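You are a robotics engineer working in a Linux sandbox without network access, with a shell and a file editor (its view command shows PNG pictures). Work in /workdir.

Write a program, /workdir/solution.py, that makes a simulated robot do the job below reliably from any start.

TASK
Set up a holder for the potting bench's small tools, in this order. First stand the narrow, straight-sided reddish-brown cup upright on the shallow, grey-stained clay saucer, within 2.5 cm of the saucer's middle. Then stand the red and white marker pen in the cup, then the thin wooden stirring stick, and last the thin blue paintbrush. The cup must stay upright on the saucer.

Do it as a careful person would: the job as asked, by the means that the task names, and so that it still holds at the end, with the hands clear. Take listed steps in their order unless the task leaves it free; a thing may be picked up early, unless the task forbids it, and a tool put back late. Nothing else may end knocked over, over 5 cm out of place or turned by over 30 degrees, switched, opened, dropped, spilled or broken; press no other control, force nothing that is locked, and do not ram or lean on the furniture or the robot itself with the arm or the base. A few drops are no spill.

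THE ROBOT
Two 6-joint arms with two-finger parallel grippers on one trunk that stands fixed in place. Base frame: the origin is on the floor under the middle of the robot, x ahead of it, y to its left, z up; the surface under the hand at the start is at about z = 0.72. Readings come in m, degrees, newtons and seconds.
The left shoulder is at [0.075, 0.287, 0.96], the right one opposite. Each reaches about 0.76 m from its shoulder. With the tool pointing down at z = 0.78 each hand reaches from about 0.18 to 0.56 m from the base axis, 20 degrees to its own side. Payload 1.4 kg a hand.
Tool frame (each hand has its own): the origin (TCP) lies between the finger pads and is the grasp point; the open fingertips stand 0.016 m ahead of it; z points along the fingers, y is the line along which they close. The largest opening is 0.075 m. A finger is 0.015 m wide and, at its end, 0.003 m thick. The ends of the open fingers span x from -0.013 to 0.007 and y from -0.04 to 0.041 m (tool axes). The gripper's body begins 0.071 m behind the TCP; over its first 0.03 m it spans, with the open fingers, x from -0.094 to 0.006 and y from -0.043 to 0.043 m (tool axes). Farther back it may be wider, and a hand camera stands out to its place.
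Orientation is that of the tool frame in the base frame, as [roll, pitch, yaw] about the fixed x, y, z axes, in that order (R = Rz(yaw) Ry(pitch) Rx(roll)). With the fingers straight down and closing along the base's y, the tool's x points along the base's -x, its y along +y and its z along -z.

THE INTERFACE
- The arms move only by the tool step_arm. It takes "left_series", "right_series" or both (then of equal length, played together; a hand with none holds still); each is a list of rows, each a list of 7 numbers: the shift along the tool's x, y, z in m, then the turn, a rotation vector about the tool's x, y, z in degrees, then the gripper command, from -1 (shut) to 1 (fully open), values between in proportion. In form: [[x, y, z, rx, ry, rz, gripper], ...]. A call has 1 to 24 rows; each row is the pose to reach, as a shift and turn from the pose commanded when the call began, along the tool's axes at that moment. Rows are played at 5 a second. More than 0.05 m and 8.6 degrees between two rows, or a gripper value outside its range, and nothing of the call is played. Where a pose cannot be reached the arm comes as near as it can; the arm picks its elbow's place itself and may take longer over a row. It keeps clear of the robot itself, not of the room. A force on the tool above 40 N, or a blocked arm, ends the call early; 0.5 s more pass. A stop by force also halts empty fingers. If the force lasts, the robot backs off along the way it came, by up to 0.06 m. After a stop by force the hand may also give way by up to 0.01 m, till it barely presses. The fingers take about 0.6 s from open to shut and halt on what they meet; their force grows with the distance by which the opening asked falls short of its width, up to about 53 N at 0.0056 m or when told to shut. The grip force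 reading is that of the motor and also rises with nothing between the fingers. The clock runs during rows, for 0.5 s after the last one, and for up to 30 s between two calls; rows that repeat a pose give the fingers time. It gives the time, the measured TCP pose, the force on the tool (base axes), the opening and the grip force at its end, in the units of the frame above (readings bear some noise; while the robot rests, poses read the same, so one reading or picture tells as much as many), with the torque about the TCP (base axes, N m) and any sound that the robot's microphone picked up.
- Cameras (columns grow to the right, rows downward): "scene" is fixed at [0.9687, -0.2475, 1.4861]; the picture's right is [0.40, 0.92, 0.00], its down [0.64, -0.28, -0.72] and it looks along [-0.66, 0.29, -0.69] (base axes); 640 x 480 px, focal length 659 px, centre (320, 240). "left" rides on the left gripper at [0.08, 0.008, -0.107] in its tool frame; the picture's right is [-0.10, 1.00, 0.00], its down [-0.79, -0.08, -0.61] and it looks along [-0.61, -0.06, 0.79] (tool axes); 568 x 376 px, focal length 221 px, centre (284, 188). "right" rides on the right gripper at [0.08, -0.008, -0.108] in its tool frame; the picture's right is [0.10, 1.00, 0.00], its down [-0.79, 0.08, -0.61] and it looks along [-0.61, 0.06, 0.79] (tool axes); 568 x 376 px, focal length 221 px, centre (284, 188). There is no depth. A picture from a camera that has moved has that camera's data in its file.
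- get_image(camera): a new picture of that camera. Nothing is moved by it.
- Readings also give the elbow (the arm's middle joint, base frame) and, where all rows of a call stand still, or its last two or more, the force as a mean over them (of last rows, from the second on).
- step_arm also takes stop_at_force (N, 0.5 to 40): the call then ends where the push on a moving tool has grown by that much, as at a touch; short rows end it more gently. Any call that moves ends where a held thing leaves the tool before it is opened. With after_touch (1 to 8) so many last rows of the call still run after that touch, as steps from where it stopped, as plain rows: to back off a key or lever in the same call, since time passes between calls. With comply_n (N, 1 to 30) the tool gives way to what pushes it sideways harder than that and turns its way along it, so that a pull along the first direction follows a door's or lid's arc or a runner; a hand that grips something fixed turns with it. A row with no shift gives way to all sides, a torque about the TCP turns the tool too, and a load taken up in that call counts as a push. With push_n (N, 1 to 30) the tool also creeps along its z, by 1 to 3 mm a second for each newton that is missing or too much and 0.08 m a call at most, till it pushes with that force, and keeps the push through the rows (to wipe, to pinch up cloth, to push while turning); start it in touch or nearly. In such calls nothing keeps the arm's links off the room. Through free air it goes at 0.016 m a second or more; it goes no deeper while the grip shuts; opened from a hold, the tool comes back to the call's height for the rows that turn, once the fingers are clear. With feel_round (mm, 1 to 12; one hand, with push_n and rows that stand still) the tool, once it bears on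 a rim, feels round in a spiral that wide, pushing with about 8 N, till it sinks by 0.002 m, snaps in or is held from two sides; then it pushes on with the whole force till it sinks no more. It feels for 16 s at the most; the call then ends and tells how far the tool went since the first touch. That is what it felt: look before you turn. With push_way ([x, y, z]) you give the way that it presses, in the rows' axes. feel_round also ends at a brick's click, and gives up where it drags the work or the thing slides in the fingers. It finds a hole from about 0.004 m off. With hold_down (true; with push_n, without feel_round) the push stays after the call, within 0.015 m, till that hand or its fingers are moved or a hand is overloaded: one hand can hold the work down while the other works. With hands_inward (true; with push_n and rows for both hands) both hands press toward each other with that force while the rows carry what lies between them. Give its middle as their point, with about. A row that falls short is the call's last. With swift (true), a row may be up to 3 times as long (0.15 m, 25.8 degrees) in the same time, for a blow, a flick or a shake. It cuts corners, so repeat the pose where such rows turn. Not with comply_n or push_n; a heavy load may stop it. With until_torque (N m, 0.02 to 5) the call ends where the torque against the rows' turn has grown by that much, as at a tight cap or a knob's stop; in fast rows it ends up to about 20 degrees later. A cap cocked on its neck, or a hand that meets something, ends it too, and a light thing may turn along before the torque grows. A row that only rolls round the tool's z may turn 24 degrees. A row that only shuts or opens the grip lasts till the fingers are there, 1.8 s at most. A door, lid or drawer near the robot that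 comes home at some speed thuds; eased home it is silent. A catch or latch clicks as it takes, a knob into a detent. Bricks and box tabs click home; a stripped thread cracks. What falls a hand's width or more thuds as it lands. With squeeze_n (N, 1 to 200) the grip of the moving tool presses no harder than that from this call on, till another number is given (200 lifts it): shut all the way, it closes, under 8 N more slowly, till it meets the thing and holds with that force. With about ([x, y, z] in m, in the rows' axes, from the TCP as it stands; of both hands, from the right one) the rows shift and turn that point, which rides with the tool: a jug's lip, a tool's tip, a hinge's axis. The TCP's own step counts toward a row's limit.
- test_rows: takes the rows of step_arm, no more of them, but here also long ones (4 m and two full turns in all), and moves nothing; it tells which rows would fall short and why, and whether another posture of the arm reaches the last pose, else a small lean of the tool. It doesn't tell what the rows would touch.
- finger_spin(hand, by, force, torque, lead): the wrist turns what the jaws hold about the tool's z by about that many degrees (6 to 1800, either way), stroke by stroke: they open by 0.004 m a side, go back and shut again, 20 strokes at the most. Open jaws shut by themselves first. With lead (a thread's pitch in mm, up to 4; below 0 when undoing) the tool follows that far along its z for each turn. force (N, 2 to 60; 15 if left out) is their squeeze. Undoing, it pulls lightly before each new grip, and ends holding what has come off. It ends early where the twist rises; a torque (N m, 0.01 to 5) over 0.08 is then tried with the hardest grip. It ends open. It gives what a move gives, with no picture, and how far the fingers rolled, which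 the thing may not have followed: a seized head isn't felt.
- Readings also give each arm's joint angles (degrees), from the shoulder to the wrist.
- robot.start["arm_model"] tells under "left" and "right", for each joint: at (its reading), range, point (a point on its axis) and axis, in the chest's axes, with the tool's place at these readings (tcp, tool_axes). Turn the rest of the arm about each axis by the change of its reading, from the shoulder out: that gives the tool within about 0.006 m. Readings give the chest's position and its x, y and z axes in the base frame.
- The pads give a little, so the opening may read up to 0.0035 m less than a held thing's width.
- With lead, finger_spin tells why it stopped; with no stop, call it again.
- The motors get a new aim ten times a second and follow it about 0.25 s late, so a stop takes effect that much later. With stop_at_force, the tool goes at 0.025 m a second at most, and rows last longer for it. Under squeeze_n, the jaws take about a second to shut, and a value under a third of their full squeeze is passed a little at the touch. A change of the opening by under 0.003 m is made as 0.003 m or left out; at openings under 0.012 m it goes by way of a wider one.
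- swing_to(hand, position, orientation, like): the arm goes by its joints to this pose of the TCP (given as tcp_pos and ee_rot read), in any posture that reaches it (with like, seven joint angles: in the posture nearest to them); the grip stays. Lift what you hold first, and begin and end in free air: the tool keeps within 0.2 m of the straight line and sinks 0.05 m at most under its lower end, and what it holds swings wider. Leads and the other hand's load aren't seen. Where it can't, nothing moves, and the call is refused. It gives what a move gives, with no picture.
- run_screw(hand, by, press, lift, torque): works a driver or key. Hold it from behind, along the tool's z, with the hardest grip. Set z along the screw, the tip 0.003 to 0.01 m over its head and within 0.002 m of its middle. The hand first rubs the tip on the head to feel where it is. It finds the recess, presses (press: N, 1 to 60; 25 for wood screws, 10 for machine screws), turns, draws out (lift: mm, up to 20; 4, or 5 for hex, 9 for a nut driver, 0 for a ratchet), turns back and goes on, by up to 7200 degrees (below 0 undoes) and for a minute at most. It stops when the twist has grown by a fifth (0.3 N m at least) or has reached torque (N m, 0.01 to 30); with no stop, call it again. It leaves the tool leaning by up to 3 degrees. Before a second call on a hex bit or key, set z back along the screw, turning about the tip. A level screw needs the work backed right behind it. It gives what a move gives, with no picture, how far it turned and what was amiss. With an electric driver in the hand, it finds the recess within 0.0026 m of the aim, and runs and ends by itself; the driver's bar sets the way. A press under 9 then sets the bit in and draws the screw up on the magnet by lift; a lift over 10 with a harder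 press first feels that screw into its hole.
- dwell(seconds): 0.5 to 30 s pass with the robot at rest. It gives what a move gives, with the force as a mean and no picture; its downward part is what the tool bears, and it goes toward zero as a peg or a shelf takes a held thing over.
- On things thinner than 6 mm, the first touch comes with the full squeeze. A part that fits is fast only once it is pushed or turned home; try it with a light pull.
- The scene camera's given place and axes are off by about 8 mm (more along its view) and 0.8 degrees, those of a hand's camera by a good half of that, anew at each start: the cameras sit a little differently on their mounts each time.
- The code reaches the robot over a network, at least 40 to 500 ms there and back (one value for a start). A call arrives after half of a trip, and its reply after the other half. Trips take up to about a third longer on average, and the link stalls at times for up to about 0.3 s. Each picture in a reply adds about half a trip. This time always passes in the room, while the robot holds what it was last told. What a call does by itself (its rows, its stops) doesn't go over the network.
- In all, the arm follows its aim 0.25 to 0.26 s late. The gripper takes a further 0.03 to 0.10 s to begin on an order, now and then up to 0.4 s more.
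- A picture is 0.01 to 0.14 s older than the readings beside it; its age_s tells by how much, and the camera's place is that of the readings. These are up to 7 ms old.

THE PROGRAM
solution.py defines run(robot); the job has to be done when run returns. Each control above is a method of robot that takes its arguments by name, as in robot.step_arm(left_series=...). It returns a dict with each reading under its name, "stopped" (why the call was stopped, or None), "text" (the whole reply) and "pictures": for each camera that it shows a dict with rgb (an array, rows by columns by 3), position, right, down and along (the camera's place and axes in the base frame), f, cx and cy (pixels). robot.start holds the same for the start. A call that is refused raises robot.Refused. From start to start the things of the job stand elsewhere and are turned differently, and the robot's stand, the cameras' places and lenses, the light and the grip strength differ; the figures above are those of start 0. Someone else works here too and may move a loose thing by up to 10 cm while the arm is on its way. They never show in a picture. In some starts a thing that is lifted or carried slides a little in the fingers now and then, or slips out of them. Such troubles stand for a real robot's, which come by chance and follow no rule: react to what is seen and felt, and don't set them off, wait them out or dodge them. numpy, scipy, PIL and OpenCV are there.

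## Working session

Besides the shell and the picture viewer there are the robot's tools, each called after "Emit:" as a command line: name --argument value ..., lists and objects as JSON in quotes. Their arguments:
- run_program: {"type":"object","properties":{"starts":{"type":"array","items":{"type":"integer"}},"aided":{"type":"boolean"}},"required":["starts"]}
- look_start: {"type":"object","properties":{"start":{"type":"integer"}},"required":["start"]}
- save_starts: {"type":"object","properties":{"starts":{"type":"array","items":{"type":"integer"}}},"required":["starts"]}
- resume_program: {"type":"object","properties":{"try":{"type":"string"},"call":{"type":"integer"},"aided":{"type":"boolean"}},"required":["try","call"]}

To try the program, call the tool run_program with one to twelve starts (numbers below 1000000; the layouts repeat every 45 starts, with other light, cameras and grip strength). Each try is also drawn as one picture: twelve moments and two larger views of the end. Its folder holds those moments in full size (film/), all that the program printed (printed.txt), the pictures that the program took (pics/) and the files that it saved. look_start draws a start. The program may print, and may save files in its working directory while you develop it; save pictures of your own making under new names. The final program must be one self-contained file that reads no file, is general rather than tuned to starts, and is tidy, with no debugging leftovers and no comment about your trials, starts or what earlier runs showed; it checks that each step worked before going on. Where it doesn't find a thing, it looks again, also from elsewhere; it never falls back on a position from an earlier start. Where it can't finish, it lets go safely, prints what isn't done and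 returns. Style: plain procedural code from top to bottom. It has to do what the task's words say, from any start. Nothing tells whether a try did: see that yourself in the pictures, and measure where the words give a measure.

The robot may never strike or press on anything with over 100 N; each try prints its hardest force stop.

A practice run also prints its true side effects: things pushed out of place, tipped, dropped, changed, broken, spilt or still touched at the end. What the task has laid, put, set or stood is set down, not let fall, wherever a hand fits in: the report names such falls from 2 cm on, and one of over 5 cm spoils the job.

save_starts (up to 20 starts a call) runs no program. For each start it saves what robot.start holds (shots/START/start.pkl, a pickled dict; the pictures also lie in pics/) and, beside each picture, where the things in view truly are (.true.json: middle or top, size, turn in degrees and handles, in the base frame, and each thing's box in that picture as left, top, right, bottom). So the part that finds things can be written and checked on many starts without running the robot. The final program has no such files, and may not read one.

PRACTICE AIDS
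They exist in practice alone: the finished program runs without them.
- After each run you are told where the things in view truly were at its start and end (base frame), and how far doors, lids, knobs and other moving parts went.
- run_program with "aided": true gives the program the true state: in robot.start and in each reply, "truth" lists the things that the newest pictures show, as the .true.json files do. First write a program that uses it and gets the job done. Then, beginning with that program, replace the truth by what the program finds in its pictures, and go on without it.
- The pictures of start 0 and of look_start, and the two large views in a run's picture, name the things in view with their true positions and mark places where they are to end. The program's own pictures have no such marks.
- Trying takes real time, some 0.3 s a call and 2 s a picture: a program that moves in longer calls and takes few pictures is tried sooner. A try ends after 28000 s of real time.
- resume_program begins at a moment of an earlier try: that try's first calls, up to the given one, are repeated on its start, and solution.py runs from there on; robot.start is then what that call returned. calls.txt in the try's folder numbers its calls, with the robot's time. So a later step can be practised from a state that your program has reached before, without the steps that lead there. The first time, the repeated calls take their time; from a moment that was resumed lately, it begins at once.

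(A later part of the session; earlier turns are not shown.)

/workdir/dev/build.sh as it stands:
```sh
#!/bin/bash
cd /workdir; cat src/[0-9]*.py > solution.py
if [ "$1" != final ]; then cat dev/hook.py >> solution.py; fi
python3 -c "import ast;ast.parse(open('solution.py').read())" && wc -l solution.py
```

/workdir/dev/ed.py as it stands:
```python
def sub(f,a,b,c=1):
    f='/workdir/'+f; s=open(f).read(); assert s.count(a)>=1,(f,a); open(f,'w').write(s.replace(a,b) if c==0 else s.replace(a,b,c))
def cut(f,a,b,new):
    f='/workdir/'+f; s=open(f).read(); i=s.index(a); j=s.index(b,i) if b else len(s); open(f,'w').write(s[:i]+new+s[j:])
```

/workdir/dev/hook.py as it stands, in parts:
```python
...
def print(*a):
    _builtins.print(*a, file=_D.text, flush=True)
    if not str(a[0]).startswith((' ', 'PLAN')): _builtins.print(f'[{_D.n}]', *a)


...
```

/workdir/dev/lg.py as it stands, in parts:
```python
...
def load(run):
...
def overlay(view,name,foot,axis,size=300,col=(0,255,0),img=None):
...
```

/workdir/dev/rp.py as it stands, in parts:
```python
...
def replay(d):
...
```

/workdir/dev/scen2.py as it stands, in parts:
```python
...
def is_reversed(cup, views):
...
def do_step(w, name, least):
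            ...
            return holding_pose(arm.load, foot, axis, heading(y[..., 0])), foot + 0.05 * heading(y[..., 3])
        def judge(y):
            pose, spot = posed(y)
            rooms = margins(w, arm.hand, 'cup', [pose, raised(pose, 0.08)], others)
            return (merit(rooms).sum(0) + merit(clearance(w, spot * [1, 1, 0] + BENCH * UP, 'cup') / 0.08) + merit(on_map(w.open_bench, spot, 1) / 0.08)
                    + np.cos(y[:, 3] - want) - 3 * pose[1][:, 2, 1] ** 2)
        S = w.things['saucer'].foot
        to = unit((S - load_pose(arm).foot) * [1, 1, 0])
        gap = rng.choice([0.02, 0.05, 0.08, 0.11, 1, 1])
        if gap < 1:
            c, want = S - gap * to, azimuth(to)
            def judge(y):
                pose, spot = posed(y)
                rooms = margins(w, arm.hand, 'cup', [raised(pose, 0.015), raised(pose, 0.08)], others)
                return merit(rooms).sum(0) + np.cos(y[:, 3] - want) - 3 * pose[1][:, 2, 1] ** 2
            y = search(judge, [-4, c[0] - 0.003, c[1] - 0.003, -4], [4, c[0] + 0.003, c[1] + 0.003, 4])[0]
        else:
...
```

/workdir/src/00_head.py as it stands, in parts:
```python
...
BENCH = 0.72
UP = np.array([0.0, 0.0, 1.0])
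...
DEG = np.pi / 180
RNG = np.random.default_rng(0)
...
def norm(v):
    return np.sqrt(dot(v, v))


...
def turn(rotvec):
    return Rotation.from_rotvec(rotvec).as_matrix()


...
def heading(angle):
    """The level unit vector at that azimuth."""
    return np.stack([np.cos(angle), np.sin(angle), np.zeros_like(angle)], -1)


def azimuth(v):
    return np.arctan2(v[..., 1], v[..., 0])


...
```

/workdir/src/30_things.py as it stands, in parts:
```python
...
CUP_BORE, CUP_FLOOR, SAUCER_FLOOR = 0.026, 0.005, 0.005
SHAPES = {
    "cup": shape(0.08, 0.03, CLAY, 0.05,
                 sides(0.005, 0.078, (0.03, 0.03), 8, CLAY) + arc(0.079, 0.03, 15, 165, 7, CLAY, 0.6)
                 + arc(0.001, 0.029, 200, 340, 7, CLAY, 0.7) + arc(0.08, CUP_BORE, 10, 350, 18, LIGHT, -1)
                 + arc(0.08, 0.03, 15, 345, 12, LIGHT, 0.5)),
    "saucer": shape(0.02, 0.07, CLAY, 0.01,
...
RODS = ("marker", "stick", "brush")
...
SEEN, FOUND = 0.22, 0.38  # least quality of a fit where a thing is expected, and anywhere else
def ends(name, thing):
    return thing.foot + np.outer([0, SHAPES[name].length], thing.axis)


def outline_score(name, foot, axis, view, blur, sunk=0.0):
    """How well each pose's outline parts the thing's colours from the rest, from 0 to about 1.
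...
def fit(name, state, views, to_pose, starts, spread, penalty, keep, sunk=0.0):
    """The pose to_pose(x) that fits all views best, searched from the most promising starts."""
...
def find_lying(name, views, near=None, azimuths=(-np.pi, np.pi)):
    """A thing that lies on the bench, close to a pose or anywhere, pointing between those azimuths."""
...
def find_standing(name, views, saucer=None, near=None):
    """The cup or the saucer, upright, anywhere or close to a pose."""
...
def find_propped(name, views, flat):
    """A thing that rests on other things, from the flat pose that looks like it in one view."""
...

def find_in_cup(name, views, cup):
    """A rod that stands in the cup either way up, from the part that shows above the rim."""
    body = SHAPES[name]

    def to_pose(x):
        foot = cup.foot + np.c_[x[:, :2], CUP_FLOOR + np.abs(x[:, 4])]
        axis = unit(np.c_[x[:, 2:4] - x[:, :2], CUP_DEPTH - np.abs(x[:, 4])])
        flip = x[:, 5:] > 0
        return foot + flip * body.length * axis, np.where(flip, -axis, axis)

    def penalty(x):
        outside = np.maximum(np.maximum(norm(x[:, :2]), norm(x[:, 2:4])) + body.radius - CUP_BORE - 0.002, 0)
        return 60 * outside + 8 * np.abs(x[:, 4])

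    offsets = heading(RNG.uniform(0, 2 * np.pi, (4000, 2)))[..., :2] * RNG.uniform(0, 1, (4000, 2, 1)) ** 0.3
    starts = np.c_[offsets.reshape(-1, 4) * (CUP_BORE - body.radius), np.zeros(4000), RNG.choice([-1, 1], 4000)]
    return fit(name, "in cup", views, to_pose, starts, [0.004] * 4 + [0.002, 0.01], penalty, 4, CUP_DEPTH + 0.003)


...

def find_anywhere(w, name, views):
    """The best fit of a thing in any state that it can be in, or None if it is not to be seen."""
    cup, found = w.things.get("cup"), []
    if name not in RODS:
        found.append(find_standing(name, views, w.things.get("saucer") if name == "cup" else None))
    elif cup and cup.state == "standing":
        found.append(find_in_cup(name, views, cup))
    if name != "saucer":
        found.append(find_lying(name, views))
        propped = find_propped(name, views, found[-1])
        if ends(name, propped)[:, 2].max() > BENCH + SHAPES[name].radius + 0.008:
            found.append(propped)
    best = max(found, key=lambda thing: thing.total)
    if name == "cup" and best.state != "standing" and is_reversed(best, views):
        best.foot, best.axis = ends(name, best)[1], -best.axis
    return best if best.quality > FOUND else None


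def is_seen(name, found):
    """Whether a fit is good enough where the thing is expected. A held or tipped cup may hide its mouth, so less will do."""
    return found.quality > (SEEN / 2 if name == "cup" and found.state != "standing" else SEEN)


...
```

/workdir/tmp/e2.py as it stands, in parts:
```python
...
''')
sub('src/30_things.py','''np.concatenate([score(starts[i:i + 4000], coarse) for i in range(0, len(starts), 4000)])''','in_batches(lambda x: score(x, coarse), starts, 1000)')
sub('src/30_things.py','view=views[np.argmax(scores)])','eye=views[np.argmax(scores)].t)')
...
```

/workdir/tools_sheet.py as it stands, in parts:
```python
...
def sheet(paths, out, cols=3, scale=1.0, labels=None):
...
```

```bash
cd /workdir && cat src/10_pics.py && cat dev/core.py dev/lg.py dev/fp.py && head -c 2500 runs/020_start609/printed.txt; echo; head -c 2000 runs/020_start612/printed.txt
```

```text
# ---------------------------------------------------------------- pictures

MAP_STEP = 0.0015
MAP = np.float32(np.dstack(np.meshgrid(np.arange(0.03, 0.95, MAP_STEP), np.arange(-0.7, 0.7, MAP_STEP), BENCH, indexing="ij")))
WORK_AREA = (MAP[..., 0] > 0.1) & (MAP[..., 0] < 0.9)
RED, CLAY, WOOD, BLUE, WHITE, LIGHT = range(6)
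HUES = ((0, 16, 0.45), (-32, 24, 0.25), (-81, 43, 0.18), (120, 35, 0.25))  # hue, half width, full chroma
GRIPPER_IN_PICTURE = np.array([(208, 140), (246, 140), (240, 250), (328, 250), (322, 140), (360, 140), (475, 255), (455, 376),
                               (113, 376), (93, 255)])


def project(camera, points):
    seen = (points - camera.t) @ camera.R
    return camera.centre + camera.f * seen[..., :2] / np.maximum(seen[..., 2:], 1e-4)


def back_project(camera, pixels, height=BENCH):
    """Where the pixels' rays meet a level plane; rays that miss it end far away."""
    flat = (pixels - camera.centre) / camera.f
    rays = np.concatenate([flat, np.ones_like(flat[..., :1])], -1) @ camera.R.T
    return camera.t + rays * (height - camera.t[2]) / np.minimum(rays[..., 2:], -1e-3)


def shifted(camera, change):
    """The camera moved by a shift and a rotation vector."""
    return Record(t=camera.t + change[:3], R=turn(change[3:6]) @ camera.R, f=camera.f, centre=camera.centre)


def to_bytes(values):
    return np.clip(100 * values + 150.5, 0, 255).astype(np.uint8)


def from_bytes(values):
    return (values.astype(np.float32) - 150) / 100


def on_map(values, points, order=0):
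    return ndimage.map_coordinates(values, np.moveaxis(points - MAP[0, 0], -1, 0)[:2] / MAP_STEP, order=order)


def make_view(name, picture, likely_bench):
    """A picture as colour maps, white-balanced on those cells of the map, with the pose of its camera."""
    axes = np.stack([picture["right"], picture["down"], picture["along"]], 1)
    view = Record(name=name, t=np.array(picture["position"], float), R=Rotation.from_matrix(axes).as_matrix(),
                  f=picture["f"], centre=np.array([picture["cx"], picture["cy"]]) - 0.5)
    rgb = cv2.GaussianBlur(picture["rgb"].astype(np.float32), (0, 0), 0.5) + 8
    rows, columns = view.shape = rgb.shape[:2]
    unhidden = np.ones(view.shape, np.uint8)
    if name in HANDS:
        cv2.fillPoly(unhidden, [GRIPPER_IN_PICTURE], 0)
    grey = rgb.mean(2)
    colour = np.log(np.dstack([rgb[..., 0] / rgb[..., 1], rgb[..., 2] / rgb[..., 1], grey]))
    u, v = np.meshgrid(np.arange(0, columns, 3), np.arange(0, rows, 3))
    middling = (grey[v, u] > 100) & (grey[v, u] < 215)
    bench = middling & (unhidden[v, u] > 0) & on_map(likely_bench, back_project(view, np.dstack([u, v])))
    sample = colour[v, u][bench if bench.sum() > 220 else grey[v, u] >= np.median(grey)]
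    white = np.median(sample, 0)
    off_white = norm(sample[:, :2] - white[:2])
    colour -= np.median(sample[off_white <= np.median(off_white)], 0)
    a, b, light = np.moveaxis(colour, -1, 0)
    hue, chroma = np.degrees(np.arctan2(b, a)), np.hypot(a, b)
    maps = [np.clip(2 - 2 * np.abs(hue - middle) / half, 0, 1) * np.clip((chroma - 0.04) / full, 0, 1)
            for middle, half, full in HUES]
    maps[WOOD] *= np.clip(3 + 4 * light, 0, 1)
    maps += [np.clip(light / 0.35, 0, 1) * np.clip(2 - chroma / 0.17, 0, 1), light]
    view.maps = np.array([[to_bytes(cv2.GaussianBlur(m, (0, 0), blur) if blur else m) for m in maps] for blur in range(3)])
    colour = cv2.GaussianBlur(colour, (0, 0), 0.9)
    plain = (norm(colour[..., :2]) < 0.11) & (colour[..., 2] > -0.65) & (grey < 240) & (unhidden > 0)
    view.bench_coloured = cv2.morphologyEx(plain.astype(np.uint8), cv2.MORPH_CLOSE, np.ones((3, 3), np.uint8))
    return view


def read_maps(view, pixels, channel, blur):
    """The colour maps at those pixels, one channel for each column; NaN outside the picture."""
    rows, columns = view.shape
    u, v = pixels[..., 0].astype(np.float32), pixels[..., 1].astype(np.float32)
    values = cv2.remap(view.maps[blur].reshape(-1, columns), u, v + channel * rows, cv2.INTER_LINEAR)
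    return np.where((u >= 0) & (u <= columns - 1) & (v >= 0) & (v <= rows - 1), from_bytes(values), np.nan)


def climb(score, x, spread, blurs, tries=200):
    """Maximise score(candidates, blur) by sampling ever closer round the best ones."""
    spread = np.diag(np.square(spread))
    for blur in blurs:
        candidates = RNG.multivariate_normal(x, spread, tries, method="cholesky")
        candidates[0] = x
        best = candidates[np.argsort(-score(candidates, blur))[:max(10, tries // 40)]]
        x = np.average(best, 0, 0.75 ** np.arange(len(best)))
        spread = 0.2 * spread + 0.7 * np.cov(best.T)
    return x, score(x[None], 0)[0]
import glob,os
for _f in sorted(glob.glob('/workdir/src/[0-9]*.py')):
    exec(compile(open(_f).read(),_f,'exec'))
import sys; sys.path.insert(0,'/workdir/dev'); sys.path.insert(0,'/workdir')
from core import *
import pickle,glob
from tools_sheet import sheet
np.set_printoptions(suppress=True,linewidth=220,precision=2)
def load(run):
    d=run if '/' in run else sorted(glob.glob(f'/workdir/runs/{run}*'))[-1]
    f=open(d+'/log.pkl','rb'); x=pickle.load(f)
    if isinstance(x,dict): return x
    D=dict(log=[],fits=[],solid=[])
    while True:
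        D[{'call':'log','fit':'fits','solid':'solid'}[x[0]]].append(x[1])
        try: x=pickle.load(f)
        except Exception: return D
def pic(D,call,cam):
    p=D['log'][call][2]['pictures'][cam]; return dict(p,rgb=cv2.imdecode(p['rgb'],1))
def view_of(D,v):
    x=make_view(v['name'],pic(D,v['call'],v['name']),WORK_AREA); x.t,x.R,x.call=v['t'],v['R'],v['call']; x.rgb=pic(D,v['call'],v['name'])['rgb']; return x
def overlay(view,name,foot,axis,size=300,col=(0,255,0),img=None):
    b=SHAPES[name]; c=foot+axis*b.length/2; uv=project(view,c); dist=max(((c-view.t)@view.R)[2],0.03)
    half=min(max(b.length,2*b.radius)*0.75*view.f/dist,260); s=size/(2*half)
    M=np.array([[s,0,size/2-s*uv[0]],[0,s,size/2-s*uv[1]]]); im=cv2.warpAffine(np.ascontiguousarray(view.rgb[...,::-1]) if img is None else img,M,(size,size),flags=cv2.INTER_CUBIC)
    T=triad(axis,np.array([0.3,0.5,0.1]))
    for h in (0,b.length):
        P=foot+h*axis+b.radius*(heading(np.arange(0,6.28,0.3 if b.radius>0.02 else 1.0))@T[:,[1,2,0]].T)
        for u in project(view,P): cv2.circle(im,tuple((M@np.r_[u,1]).round().astype(int).clip(-9999,9999).tolist()),1,col,-1)
    return im
def show_fits(D,sel,out='/workdir/tmp/a.png',cols=6,size=300):
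    ims=[];lab=[]
    for f in D['fits']:
        if sel(f):
            for v in f['views']:
                x=view_of(D,v); ims.append(overlay(x,f['name'],f['foot'],f['axis'],size))
                q=outline_score(f['name'],f['foot'][None],f['axis'][None],x,0,0.078 if f['state']=='in cup' else 0)[0]
                lab.append(f"{f['n']} {f['name'][:3]} {f['state'][:4]} {v['name'][0]} {q:.2f}")
    sheet(ims,out,cols,1,lab)
def joints(D,a,b):
    aim={}; prev={}
    for n,(k,kw,r) in enumerate(D['log']):
        if k=='get_image': continue
        q={h:inverse(h,*read_pose(r,h)) for h in HANDS}
        if k=='swing_to': aim[kw['hand']]=(np.array(kw['position']),Rotation.from_euler('xyz',kw['orientation'],degrees=True).as_matrix())
        if k=='step_arm':
            h=[x for x in HANDS if x+'_series' in kw][0]; rows=np.array(kw[h+'_series']); p,R=aim[h]; a0=inverse(h,p,R)
            aim[h]=(p+R@rows[-1,:3],R@turn(rows[-1,3:6]*DEG)); a1=inverse(h,*aim[h])
            if a<=n<=b: print(n,h[0],len(rows),'daim',(a1-a0)/DEG,'dq',(q[h]-prev[h])/DEG,'lag',(a1-q[h])/DEG)
        prev=q
import sys; sys.path.insert(0,'/workdir/dev')
from lg import *
import json,os
def files(run):
    d=sorted(glob.glob(f'/workdir/runs/{run}*'))[-1]
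    return sorted(glob.glob(d+'/pics/*.png'))
def fpic(f):
    cam=f[:-4].split('_')[-1]; j=f[:-4]+'.json'
    if not os.path.exists(j): j=os.path.dirname(f)+f'/000_{cam}.json'
    return cam,dict(json.load(open(j)),rgb=cv2.imread(f)[...,::-1].copy())
[46] SCENARIO gap 0.05
[51] Interrupted: SCENARIO cup toppled toward 158 (wanted 141) at [586.  48.].
[81] ENDS propped q0.37 rev=True mouth az 120: s12 l-67 l10 l27 r35 r29 r43 s12 bottom:
[81] Interrupted: the cup is nowhere to be seen.
[109] ENDS propped q0.36 rev=True mouth az 118: l-77 l31 r52 r43 s2 bottom:
[109] Interrupted: the cup is nowhere to be seen.
[137] ENDS lying q0.28 rev=True mouth az 36: bottom: s-15 l-35 l-38 l-22 r-34 r-38 r-23 r-36 s-15
[137] Interrupted: the cup is nowhere to be seen.
[163] ENDS lying q0.27 rev=True mouth az 37: bottom: s-15 l-41 l-41 l-25 r-31 r-32 r-37 r-21 s-16
[163] Interrupted: the cup is nowhere to be seen.
[191] Interrupted: the cup is nowhere to be seen.
[219] ENDS lying q0.28 rev=True mouth az 28: bottom: l-33 l-39 l-18 r-24 r-29
[219] Interrupted: the cup is nowhere to be seen.
[245] ENDS propped q0.38 rev=False mouth az -78: bottom: s-8 l-61 l-23 l16 l32 l-52 r45 r28 s-7
[245] Interrupted: the cup is nowhere to be seen.
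[273] ENDS propped q0.40 rev=False mouth az -70: bottom: l-67 l-7 l13 l57 l-35 l-54 r53 r39 r51
[277] Interrupted: the cup is not to be seen where it should be.
[312] ENDS lying q0.30 rev=True mouth az 38: bottom: s-12 l-37 l-42 l-23 r-34 r-40 r-25 s-13
[312] Interrupted: the cup is nowhere to be seen.
[333] Interrupted: the right arm stopped: it fell short.
[360] ENDS lying q0.26 rev=True mouth az 31: bottom: l-36 l-21 l-23 r-31 r-36 r-7
[360] Interrupted: the cup is nowhere to be seen.
[386] ENDS propped q0.32 rev=True mouth az 79: s-23 l-31 l15 l56 r31 r30 r43 s-24 bottom:
[386] Interrupted: the cup is nowhere to be seen.
[416] ENDS lying q0.26 rev=True mouth az 26: bottom: l-33 l-44 l-20 l-18 r-24 r-37
[416] Interrupted: the cup is nowhere to be seen.
[442] ENDS lying q0.24 rev=True mouth az 37: bottom: s-15 l-37 l-38 l-18 r-23 r-39 r-22 s-14
[442] Interrupted: the cup is nowhere to be seen.
[469] ENDS propped q0.36 rev=False mouth az -79: bottom: s-18 l-68 l20 l25 l29 l-42 l-52 r42 r40 r53 s-18
[469] Interrupted: the cup is nowhere to be seen.
[499] ENDS propped q0.36 rev=False mouth az -77: bottom: s-4 l-73 l22 l40 l-59 r33 r51 s-4
[499] Interrupted: the cup is nowhere to be seen.
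[525] ENDS propped q0.38 rev=False mouth az -79: bottom: s-10 l-57 l-5 l34 l19 l-40 r37 r45 r45 s-10
[525] Interrupted: the cup is nowhere to be seen.
[553] ENDS lying q0.24 rev=True mouth az 37: bottom: s-15 l-35 l-37 l-19 r-43 s-15
[553] Interrupted: the cup is nowhere to be seen.
[581] ENDS propped q0.43 
[47] SCENARIO gap 0.02
[53] Interrupted: SCENARIO cup toppled toward 84 (wanted 87) at [481. 139.].
[83] ENDS lying q0.24 rev=False mouth az 89: l28 bottom:
[83] Interrupted: the cup is nowhere to be seen.
[111] ENDS lying q0.21 rev=False mouth az -150: l27 l-4 bottom:
[111] Interrupted: the cup is nowhere to be seen.
[140] ENDS lying q0.27 rev=False mouth az -152: l29 l-2 bottom:
[140] Interrupted: the cup is nowhere to be seen.
[168] ENDS lying q0.26 rev=True mouth az 21: bottom: l-7 l-15 l14
[168] Interrupted: the cup is nowhere to be seen.
[195] ENDS propped q0.45 rev=True mouth az 85: l48 l45 bottom: s-16 r-7 r-1 r-1 r-8 s-16
[236] SCENARIO cup done
[236] END calls 236 sim 744s real 1602s cpu 304s peak 307MB
```

```bash
cd /workdir && cat > dev/t_ins.py <<'EOF'
import sys; sys.path.insert(0,'/workdir/dev')
from rp import *
import pickle
cv2.setNumThreads(1)
d=sys.argv[1]; n=int(sys.argv[2])
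for k,(w,views,rest) in enumerate(replay(d)):
    if k>n: break
    saucer=find_standing('saucer',views)
    pickle.dump((views,saucer),open(f'/workdir/tmp/ins_{d[-3:]}_{k}.pkl','wb'))
    print(d,k,saucer.foot,saucer.quality,saucer.total,flush=True)
EOF
(python3 dev/t_ins.py runs/020_start609 4 & python3 dev/t_ins.py runs/020_start612 5; wait); ls -la tmp/ins_*; df -h /workdir
```

```text
runs/020_start609 0 [0.55 0.08 0.72] 0.832725980756119 7.472937766231246
runs/020_start612 0 [0.48 0.16 0.72] 0.7244491425552263 6.454166578792215
runs/020_start609 1 [0.55 0.08 0.72] 0.7737570546788419 6.264420852285227
runs/020_start612 1 [0.48 0.16 0.72] 0.650706208424568 5.884110095455582
runs/020_start609 2 [0.55 0.08 0.72] 0.7653672186151599 5.958135519808012
runs/020_start612 2 [0.48 0.16 0.72] 0.6709039470528132 6.643446254759153
runs/020_start609 3 [0.55 0.08 0.72] 0.7517796513109882 7.092782398645706
runs/020_start612 3 [0.48 0.16 0.72] 0.6532485778326694 5.741949082172578
runs/020_start609 4 [0.55 0.08 0.72] 0.76611581104055 5.968036653429028
runs/020_start612 4 [0.48 0.16 0.72] 0.6559604451176042 5.83043776821923
runs/020_start612 5 [0.48 0.16 0.72] 0.6502542291473228 6.822711789841821
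-rw-r--r-- 1 agent agent 70263156 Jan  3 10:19 tmp/ins_609_0.pkl
-rw-r--r-- 1 agent agent 65562001 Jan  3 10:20 tmp/ins_609_1.pkl
-rw-r--r-- 1 agent agent 65547801 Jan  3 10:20 tmp/ins_609_2.pkl
-rw-r--r-- 1 agent agent 65562601 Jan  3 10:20 tmp/ins_609_3.pkl
-rw-r--r-- 1 agent agent 60864970 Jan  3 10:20 tmp/ins_609_4.pkl
-rw-r--r-- 1 agent agent 70253153 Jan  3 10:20 tmp/ins_612_0.pkl
-rw-r--r-- 1 agent agent 65554884 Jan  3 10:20 tmp/ins_612_1.pkl
-rw-r--r-- 1 agent agent 65572244 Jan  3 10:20 tmp/ins_612_2.pkl
-rw-r--r-- 1 agent agent 65556682 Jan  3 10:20 tmp/ins_612_3.pkl
-rw-r--r-- 1 agent agent 65546881 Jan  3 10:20 tmp/ins_612_4.pkl
-rw-r--r-- 1 agent agent 65573121 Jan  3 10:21 tmp/ins_612_5.pkl
Filesystem      Size  Used Avail Use% Mounted on
/dev/vda        252G  5.6G   76G   7% /
```

```bash
cd /workdir && cat > dev/t_ins2.py <<'EOF'
import sys; sys.path.insert(0,'/workdir/dev')
from rp import *
import pickle
ims=[];lab=[]
for tag,mid,az in (('609_0',[0.552,0.069,0.755],35),('612_0',None,85)):
    views,saucer=pickle.load(open(f'/workdir/tmp/ins_{tag}.pkl','rb'))
    def to_pose(x):
        axis=heading(x[:,2]); return np.c_[x[:,:2],np.full(len(x),BENCH+0.035)]-0.04*axis,axis
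    starts=np.c_[saucer.foot[:2]+RNG.normal(size=(6000,2))*0.012,RNG.normal(az*DEG,0.1,6000)]
    f=fit('cup','lying',views,to_pose,starts,[0.005,0.005,0.04],lambda x:0,3)
    print(tag,f.foot+0.04*f.axis-saucer.foot,azimuth(f.axis)/DEG,f.total,f.quality)
    for v in views[:12]:
        ims.append(overlay(v,'cup',f.foot,f.axis,240)); lab.append(v.tag+f" {outline_score('cup',f.foot[None],f.axis[None],v,0)[0]:.2f}")
sheet(ims,'/workdir/tmp/ins_a.png',6,1,lab)
EOF
python3 dev/t_ins2.py
```

```text
609_0 [-0.02  0.04  0.04] 19.678526871667536 0.9851731498654386 0.23324847704728052
612_0 [0.02 0.03 0.04] 89.03679064696972 0.7238697025284953 0.14754584464126058
```

View /workdir/tmp/ins_a.png

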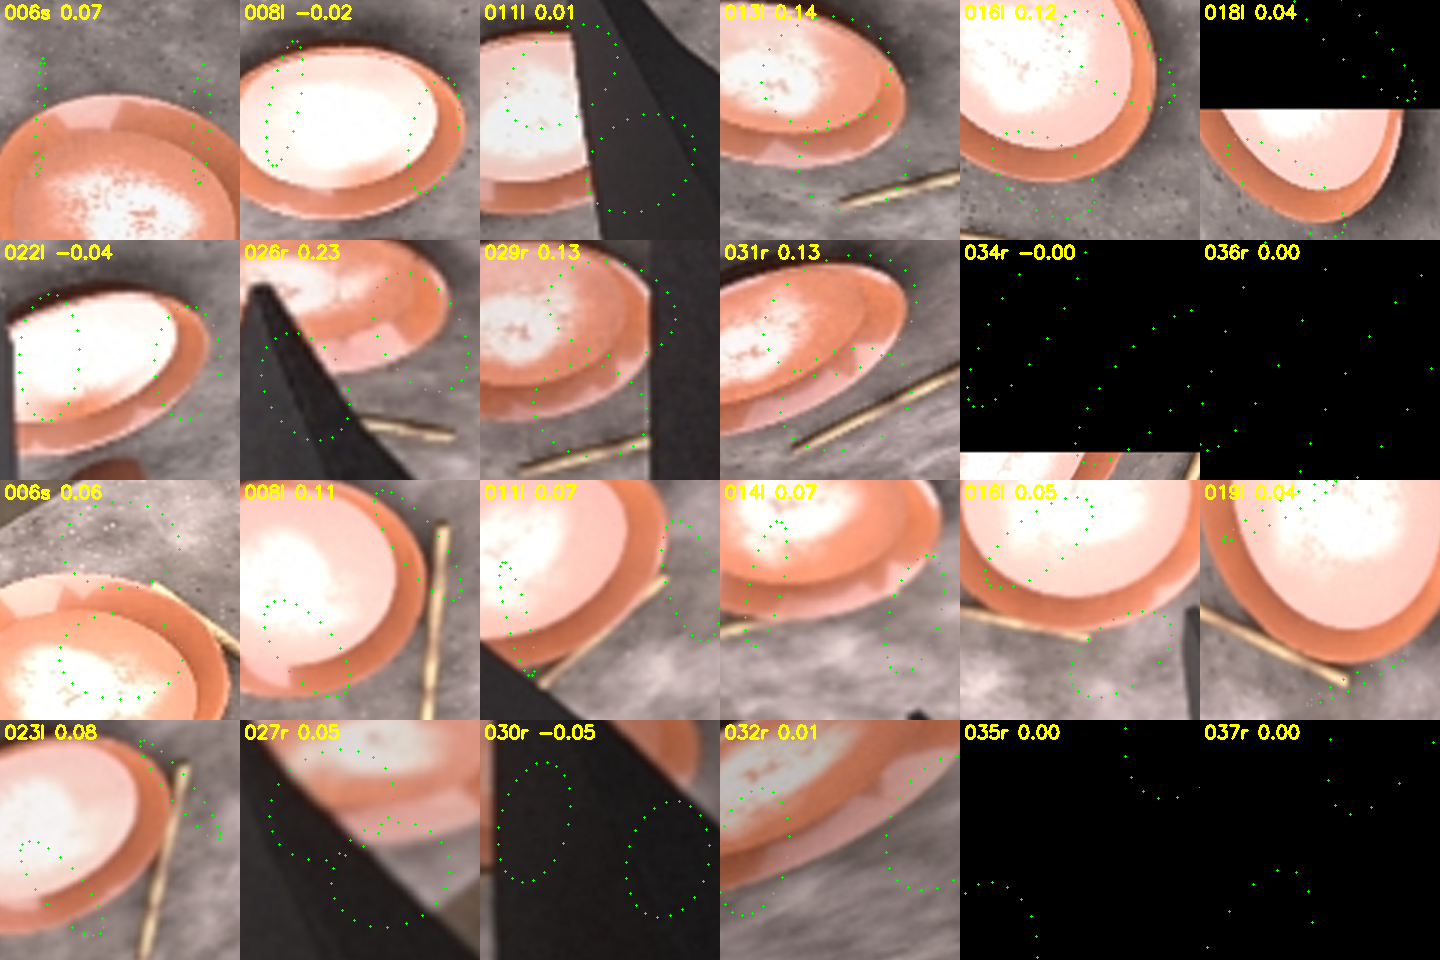

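```bash
cd /workdir && sed -i "s/609_0/609_1/; s/612_0/612_1/" dev/t_ins2.py && python3 dev/t_ins2.py
```

```text
609_1 [ 0.03 -0.02  0.04] 45.4254696734573 1.4656925168513104 0.2707230172383778
612_1 [-0.04 -0.01  0.04] 79.20011745293715 1.28813651592557 0.24182282430447027
```

View /workdir/tmp/ins_a.png

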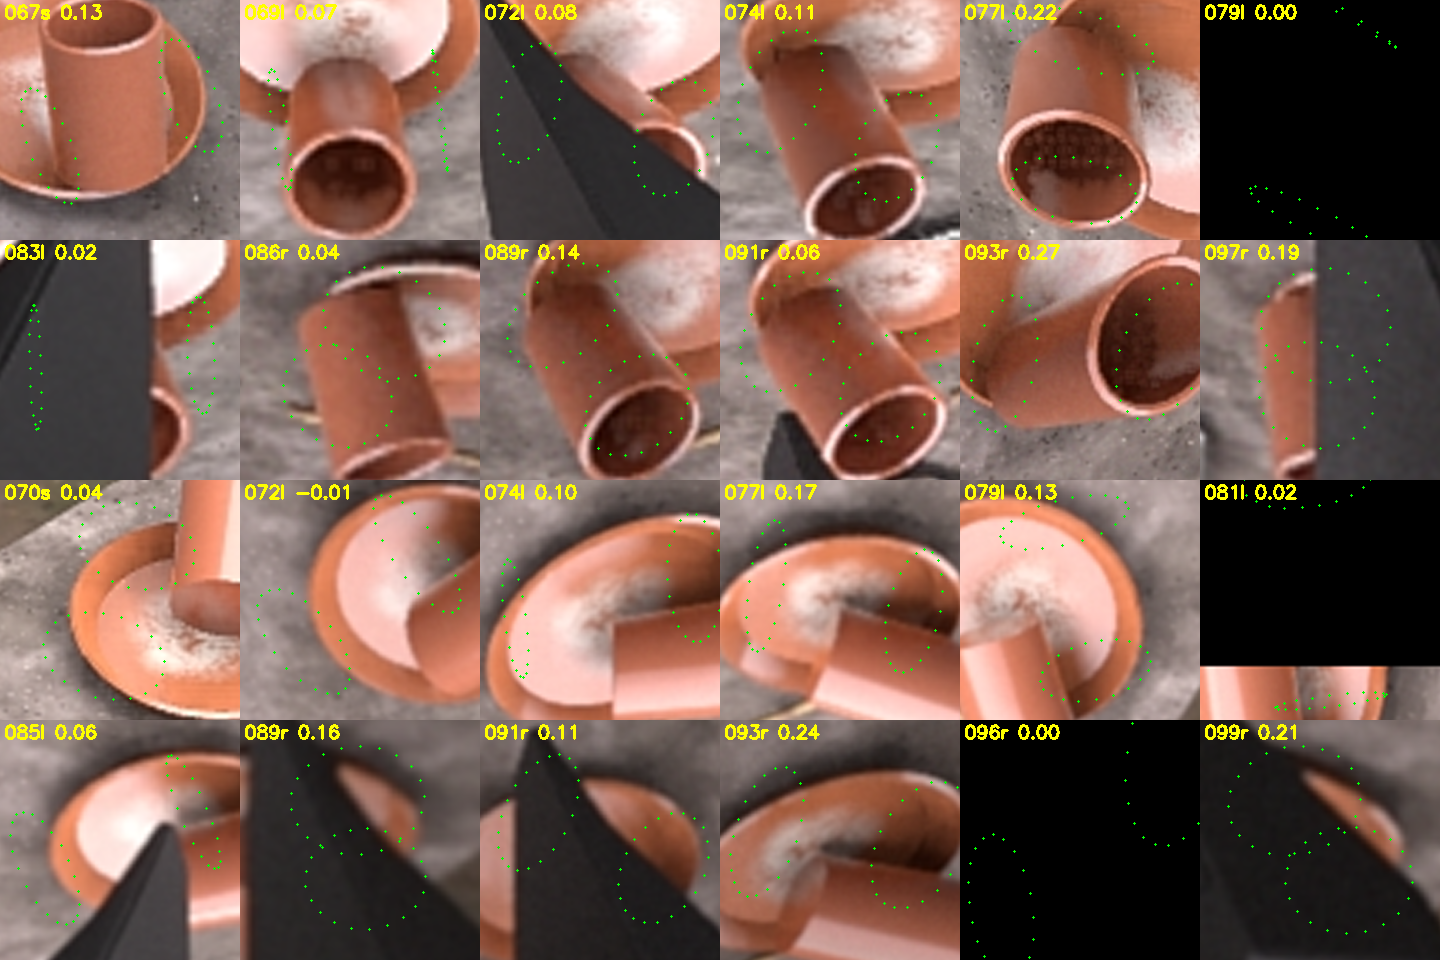

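```bash
cd /workdir && cat > dev/t_ins3.py <<'EOF'
import sys; sys.path.insert(0,'/workdir/dev')
from rp import *
import pickle,time
cv2.setNumThreads(1)
def find_askew(views, saucer,N=30000,keep=8):
    body = SHAPES["cup"]
    def to_pose(x):
        axis = turn(np.c_[x[:, 2:4], np.zeros(len(x))]) @ UP
        height = x[:, 4] + body.radius * norm(axis[:, :2]) + body.length / 2 * np.abs(axis[:, 2])
        return saucer.foot + np.c_[x[:, :2], height] - body.length / 2 * axis, axis
    tilts = RNG.normal(RNG.choice([0, 90, 90], N), 15) * DEG
    starts = np.c_[RNG.normal(0, 0.035, (N, 2)), tilts[:, None] * heading(RNG.uniform(-np.pi, np.pi, N))[:, :2], np.full(N, SAUCER_FLOOR)]
    return fit("cup", "propped", views, to_pose, starts, [0.006, 0.006, 0.12, 0.12, 0.002], lambda x: 0.1 * len(views) ** 0.5 + 60*np.maximum(np.abs(x[:,4]-0.005)-0.007,0), keep)
if __name__=='__main__':
  ims=[];lab=[]
  for tag in sys.argv[2:]:
    views,saucer=pickle.load(open(f'/workdir/tmp/ins_{tag}.pkl','rb'))
    a=find_standing('cup',views,saucer); b=find_lying('cup',views); c=find_propped('cup',views,b)
    print(tag,' '.join(f'{x.state} {x.total:.1f}/{x.quality:.2f}' for x in (a,b,c)))
    for r in range(3):
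        t=time.time(); f=find_askew(views,saucer)
        print('   ',(1000*(f.foot+0.04*f.axis-saucer.foot)).round(),f'az {azimuth(f.axis)/DEG:.0f} el {np.arcsin(f.axis[2])/DEG:.0f} {f.total:.1f}/{f.quality:.2f} {time.time()-t:.1f}s',is_reversed(f,views),flush=True)
    for v in views[:12:2]:
        ims.append(overlay(v,'cup',f.foot,f.axis,200)); lab.append(tag+' '+v.tag+f" {outline_score('cup',f.foot[None],f.axis[None],v,0)[0]:.2f}")
  sheet(ims,sys.argv[1],6,1,lab)
EOF
(python3 dev/t_ins3.py tmp/ins_b.png 609_0 609_1 609_2 609_3 609_4 > tmp/o1.txt & python3 dev/t_ins3.py tmp/ins_c.png 612_0 612_1 612_2 612_3 612_4 612_5 > tmp/o2.txt; wait); cat tmp/o1.txt tmp/o2.txt
```

```text
609_0 standing 9.3/0.81 lying 2.4/0.38 propped 5.0/0.59
    [118. -94.  38.] az 164 el -90 5.9/0.59 4.2s False
    [118. -94.  40.] az -128 el 90 9.0/0.81 4.7s True
    [101. -90.  50.] az 167 el -27 2.0/0.45 4.3s True
609_1 standing 1.7/0.26 lying 2.1/0.27 propped 2.2/0.34
    [ 24. -24.  52.] az 132 el 66 5.9/0.73 6.6s False
    [ 24. -24.  52.] az 132 el 66 5.9/0.73 6.1s False
    [ 24. -24.  52.] az 132 el 66 5.9/0.73 4.1s False
609_2 standing 1.3/0.22 lying 1.8/0.31 propped 1.8/0.34
    [ 24. -24.  52.] az 133 el 66 4.8/0.70 3.9s False
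    [ 24. -24.  52.] az 133 el 66 4.8/0.70 5.6s False
    [ 24. -24.  52.] az 133 el 66 4.8/0.70 4.0s False
609_3 standing 1.8/0.27 lying 2.2/0.28 propped 2.0/0.30
    [ 24. -24.  53.] az 134 el 66 6.2/0.73 5.3s True
    [ 24. -24.  53.] az 134 el 66 6.2/0.73 4.9s True
    [ 24. -24.  53.] az 134 el 66 6.2/0.73 5.0s True
609_4 standing 1.9/0.25 lying 2.1/0.27 propped 2.2/0.33
    [ 24. -24.  53.] az 134 el 66 6.5/0.73 4.8s True
    [ 24. -24.  53.] az 134 el 66 6.5/0.73 5.5s True
    [ 24. -24.  53.] az 134 el 66 6.5/0.73 5.2s True
612_0 standing 6.0/0.69 lying 1.5/0.32 propped 2.6/0.44
    [-42.  -0.  43.] az -170 el -28 1.1/0.21 5.5s False
    [-33. -34.  31.] az -67 el 5 1.2/0.24 5.5s False
    [-42.  -0.  43.] az -170 el -28 1.1/0.20 6.4s False
612_1 standing 1.0/0.19 lying 1.6/0.25 propped 1.4/0.25
    [12. 31. 43.] az 84 el 15 2.5/0.49 5.8s False
    [12. 31. 43.] az 84 el 15 2.5/0.49 5.4s False
    [12. 31. 43.] az 84 el 15 2.5/0.50 5.0s False
612_2 standing 0.9/0.20 lying 1.7/0.21 propped 1.3/0.25
    [12. 31. 42.] az -96 el -14 3.1/0.46 5.8s True
    [12. 31. 42.] az -96 el -14 3.1/0.46 5.7s True
    [12. 31. 42.] az -96 el -14 3.1/0.46 5.4s True
612_3 standing 0.9/0.20 lying 1.4/0.19 propped 1.2/0.23
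    [12. 31. 42.] az -95 el -15 3.2/0.45 4.8s True
    [12. 31. 42.] az -95 el -15 3.2/0.45 4.9s True
    [12. 31. 42.] az -95 el -15 3.2/0.45 5.0s True
612_4 standing 0.9/0.20 lying 1.7/0.26 propped 1.3/0.26
    [12. 32. 42.] az -96 el -15 2.9/0.43 7.1s True
    [12. 31. 42.] az -96 el -15 2.9/0.43 6.0s True
    [12. 31. 42.] az -96 el -15 2.9/0.43 5.6s True
612_5 standing 1.0/0.19 lying 1.6/0.24 propped 1.5/0.27
    [12. 31. 42.] az -95 el -16 3.6/0.45 5.2s True
    [12. 31. 42.] az -95 el -16 3.6/0.45 4.8s True
    [12. 31. 42.] az -95 el -17 3.6/0.45 4.9s True
```

```bash
cd /workdir && cp -r src tmp/src_before_askew && cat > tmp/e.py <<'EOF'
import sys; sys.path.insert(0,'/workdir/dev')
from ed import sub
f='30_things.py'
import os
print(open('/workdir/dev/ed.py').read())
EOF
python3 tmp/e.py
```

```text
def sub(f,a,b,c=1):
    f='/workdir/'+f; s=open(f).read(); assert s.count(a)>=1,(f,a); open(f,'w').write(s.replace(a,b) if c==0 else s.replace(a,b,c))
def cut(f,a,b,new):
    f='/workdir/'+f; s=open(f).read(); i=s.index(a); j=s.index(b,i) if b else len(s); open(f,'w').write(s[:i]+new+s[j:])
```

```bash
cd /workdir && cat > tmp/e.py <<'EOF'
import sys; sys.path.insert(0,'/workdir/dev')
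from ed import sub,cut
f='src/30_things.py'
sub(f,'def find_in_cup(','''def find_askew(views, saucer):
    """The cup where it leans or lies in the saucer or over its rim."""
    body = SHAPES["cup"]

    def to_pose(x):
        axis = turn(x[:, 3:] @ np.eye(2, 3)) @ UP
        half_height = body.radius * norm(axis[:, :2]) + body.length / 2 * np.abs(axis[:, 2])
        return saucer.foot + x[:, :3] + np.outer(half_height, UP) - body.length / 2 * axis, axis

    def penalty(x):
        return 0.1 * len(views) ** 0.5 + 60 * np.maximum(np.abs(x[:, 2] - SAUCER_FLOOR) - 0.007, 0)

    tilts = RNG.normal(RNG.choice([0, 90, 90], (30000, 1)), 15) * DEG * heading(RNG.uniform(-np.pi, np.pi, 30000))
    starts = np.c_[RNG.normal(SAUCER_FLOOR * UP, [0.035, 0.035, 0], (30000, 3)), tilts[:, :2]]
    return fit("cup", "propped", views, to_pose, starts, [0.006, 0.006, 0.002, 0.12, 0.12], penalty, 8)


def find_in_cup(''')
cut(f,'def find_anywhere(','def is_seen(','''def find_anywhere(w, name, views):
    """The best fit of a thing in any state that it can be in, or None if it is not to be seen."""
    cup, saucer, found = w.things.get("cup"), w.things.get("saucer") if name == "cup" else None, []
    if name not in RODS:
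        found.append(find_standing(name, views, saucer))
    elif cup and cup.state == "standing":
        found.append(find_in_cup(name, views, cup))
    if name != "saucer":
        found.append(find_lying(name, views))
        for propped in [find_propped(name, views, found[-1])] + ([find_askew(views, saucer)] if saucer else []):
            is_raised = ends(name, propped)[:, 2].max() > BENCH + SHAPES[name].radius + (0.003 if saucer else 0.008)
            if is_raised and (name in RODS or propped.axis[2] < 0.99):
                found.append(propped)
    best = max(found, key=lambda thing: thing.total)
    if name == "cup" and abs(best.axis[2]) < 0.6 and is_reversed(best, views):
        best.foot, best.axis = ends(name, best)[1], -best.axis
    return best if best.quality > FOUND else None


''')
EOF
python3 tmp/e.py; cat > dev/t_ins4.py <<'EOF'
import sys; sys.path.insert(0,'/workdir/dev')
from rp import *
import pickle,time
cv2.setNumThreads(1)
def show(f,saucer):
    return 'None' if not f else f'{f.state} {(1000*(f.foot+0.04*f.axis-saucer.foot)).round()} az {azimuth(f.axis)/DEG:.0f} el {np.arcsin(f.axis[2])/DEG:.0f} {f.total:.1f}/{f.quality:.2f}'
for d in sys.argv[1:]:
    for k,(w,views,rest) in enumerate(replay(d)):
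        if '609' in d and k not in (1,3,8,9,10,17,18,19): continue
        saucer=find_standing('saucer',views); w.things={'saucer':saucer}
        print(d[-3:],k,show(find_anywhere(w,'cup',views),saucer),flush=True)
EOF
ls -d runs/0{17,18,19,20}*/pics | while read d; do echo $d $(ls $d | wc -l); done | tr '\n' ';'
(python3 dev/t_ins4.py runs/020_start609 runs/020_start608 runs/020_start610  > tmp/o1.txt & python3 dev/t_ins4.py runs/020_start61{1,2,3,4,5} > tmp/o2.txt; wait); cat tmp/o1.txt tmp/o2.txt
```

```text
runs/017_start548/pics 242;runs/017_start549/pics 178;runs/017_start550/pics 196;runs/017_start551/pics 210;runs/017_start552/pics 178;runs/017_start553/pics 178;runs/017_start554/pics 234;runs/017_start555/pics 268;runs/018_start557/pics 204;runs/018_start559/pics 178;runs/018_start560/pics 210;runs/018_start563/pics 178;runs/018_start567/pics 768;runs/018_start571/pics 228;runs/018_start573/pics 226;runs/018_start574/pics 242;runs/019_start600/pics 144;runs/019_start601/pics 108;runs/019_start602/pics 208;runs/019_start603/pics 142;runs/019_start604/pics 126;runs/019_start605/pics 126;runs/019_start606/pics 260;runs/019_start607/pics 242;runs/020_start608/pics 126;runs/020_start609/pics 538;runs/020_start610/pics 106;runs/020_start611/pics 126;runs/020_start612/pics 212;runs/020_start613/pics 108;runs/020_start614/pics 108;runs/020_start615/pics 110;609 1 propped [ 23. -24.  52.] az 132 el 66 5.9/0.73
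609 3 propped [ 24. -24.  53.] az 134 el 66 6.2/0.73
609 8 propped [ 24. -24.  53.] az 133 el 66 7.4/0.75
609 9 propped [ 24. -24.  53.] az 134 el 66 5.4/0.75
609 10 propped [ 24. -24.  53.] az 133 el 66 4.9/0.74
609 17 propped [ 24. -24.  52.] az 133 el 66 5.0/0.75
609 18 propped [ 24. -24.  53.] az 134 el 66 5.9/0.72
608 0 standing [203.  11.  40.] az 0 el 90 8.9/0.81
608 1 lying [ 29. 175.  30.] az -33 el -0 4.3/0.58
610 0 standing [ -16. -215.   40.] az 0 el 90 6.1/0.72
610 1 lying [-101. -140.   30.] az -72 el -0 4.4/0.54
611 0 standing [ 137. -163.   40.] az 0 el 90 7.3/0.79
611 1 lying [ -53. -144.   30.] az 69 el 0 3.6/0.64
612 0 standing [ -16. -312.   40.] az 0 el 90 6.0/0.69
612 1 propped [12. 31. 43.] az 84 el 15 2.5/0.50
612 2 propped [12. 31. 42.] az 85 el 14 3.1/0.46
612 3 propped [12. 31. 42.] az 85 el 15 3.2/0.45
612 4 propped [12. 31. 42.] az 84 el 15 2.9/0.43
612 5 propped [12. 31. 42.] az 85 el 16 3.6/0.45
613 0 standing [  52. -227.   40.] az 0 el 90 6.2/0.75
613 1 lying [-106. -195.   30.] az 148 el 0 5.4/0.60
614 0 standing [  56. -188.   40.] az 0 el 90 7.6/0.75
614 1 standing [-125. -255.   40.] az 0 el 90 7.0/0.78
615 0 standing [ 165. -232.   40.] az 0 el 90 7.5/0.79
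615 1 propped [ 3. 17. 35.] az 145 el 3 2.7/0.55
```

```bash
cd /workdir && cat > tmp/e.py <<'EOF'
import sys; sys.path.insert(0,'/workdir/dev')
from ed import sub,cut
f='src/30_things.py'
cut(f,'def find_anywhere(','def is_seen(','''def find_anywhere(w, name, views):
    """The best fit of a thing in any state that it can be in, or None if it is not to be seen."""
    cup, saucer, found = w.things.get("cup"), w.things.get("saucer") if name == "cup" else None, []
    if name not in RODS:
        found.append(find_standing(name, views, saucer))
    elif cup and cup.state == "standing":
        found.append(find_in_cup(name, views, cup))
    if name != "saucer":
        found.append(find_lying(name, views))
        propped = find_propped(name, views, found[-1])
        if ends(name, propped)[:, 2].max() > BENCH + SHAPES[name].radius + 0.008:
            found.append(propped)
    if saucer:
        askew = find_askew(views, saucer)
        if askew.axis[2] < np.cos(8 * DEG):
            found.append(askew)
    best = max(found, key=lambda thing: thing.total)
    if name == "cup" and abs(best.axis[2]) < 0.6 and is_reversed(best, views):
        best.foot, best.axis = ends(name, best)[1], -best.axis
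    return best if best.quality > FOUND else None


''')
sub('dev/scen2.py','rng.choice([0.02, 0.05, 0.08, 0.11, 1, 1])','rng.choice([0.02, 0.05, 0.0, 0.04, 0.06, 0.03])')
EOF
python3 tmp/e.py; rm tmp/ins_6*.pkl; dev/build.sh && cat dev/scen2.py >> solution.py && python3 -c "import ast;ast.parse(open('/workdir/solution.py').read())"
```

```text
1595 solution.py
```

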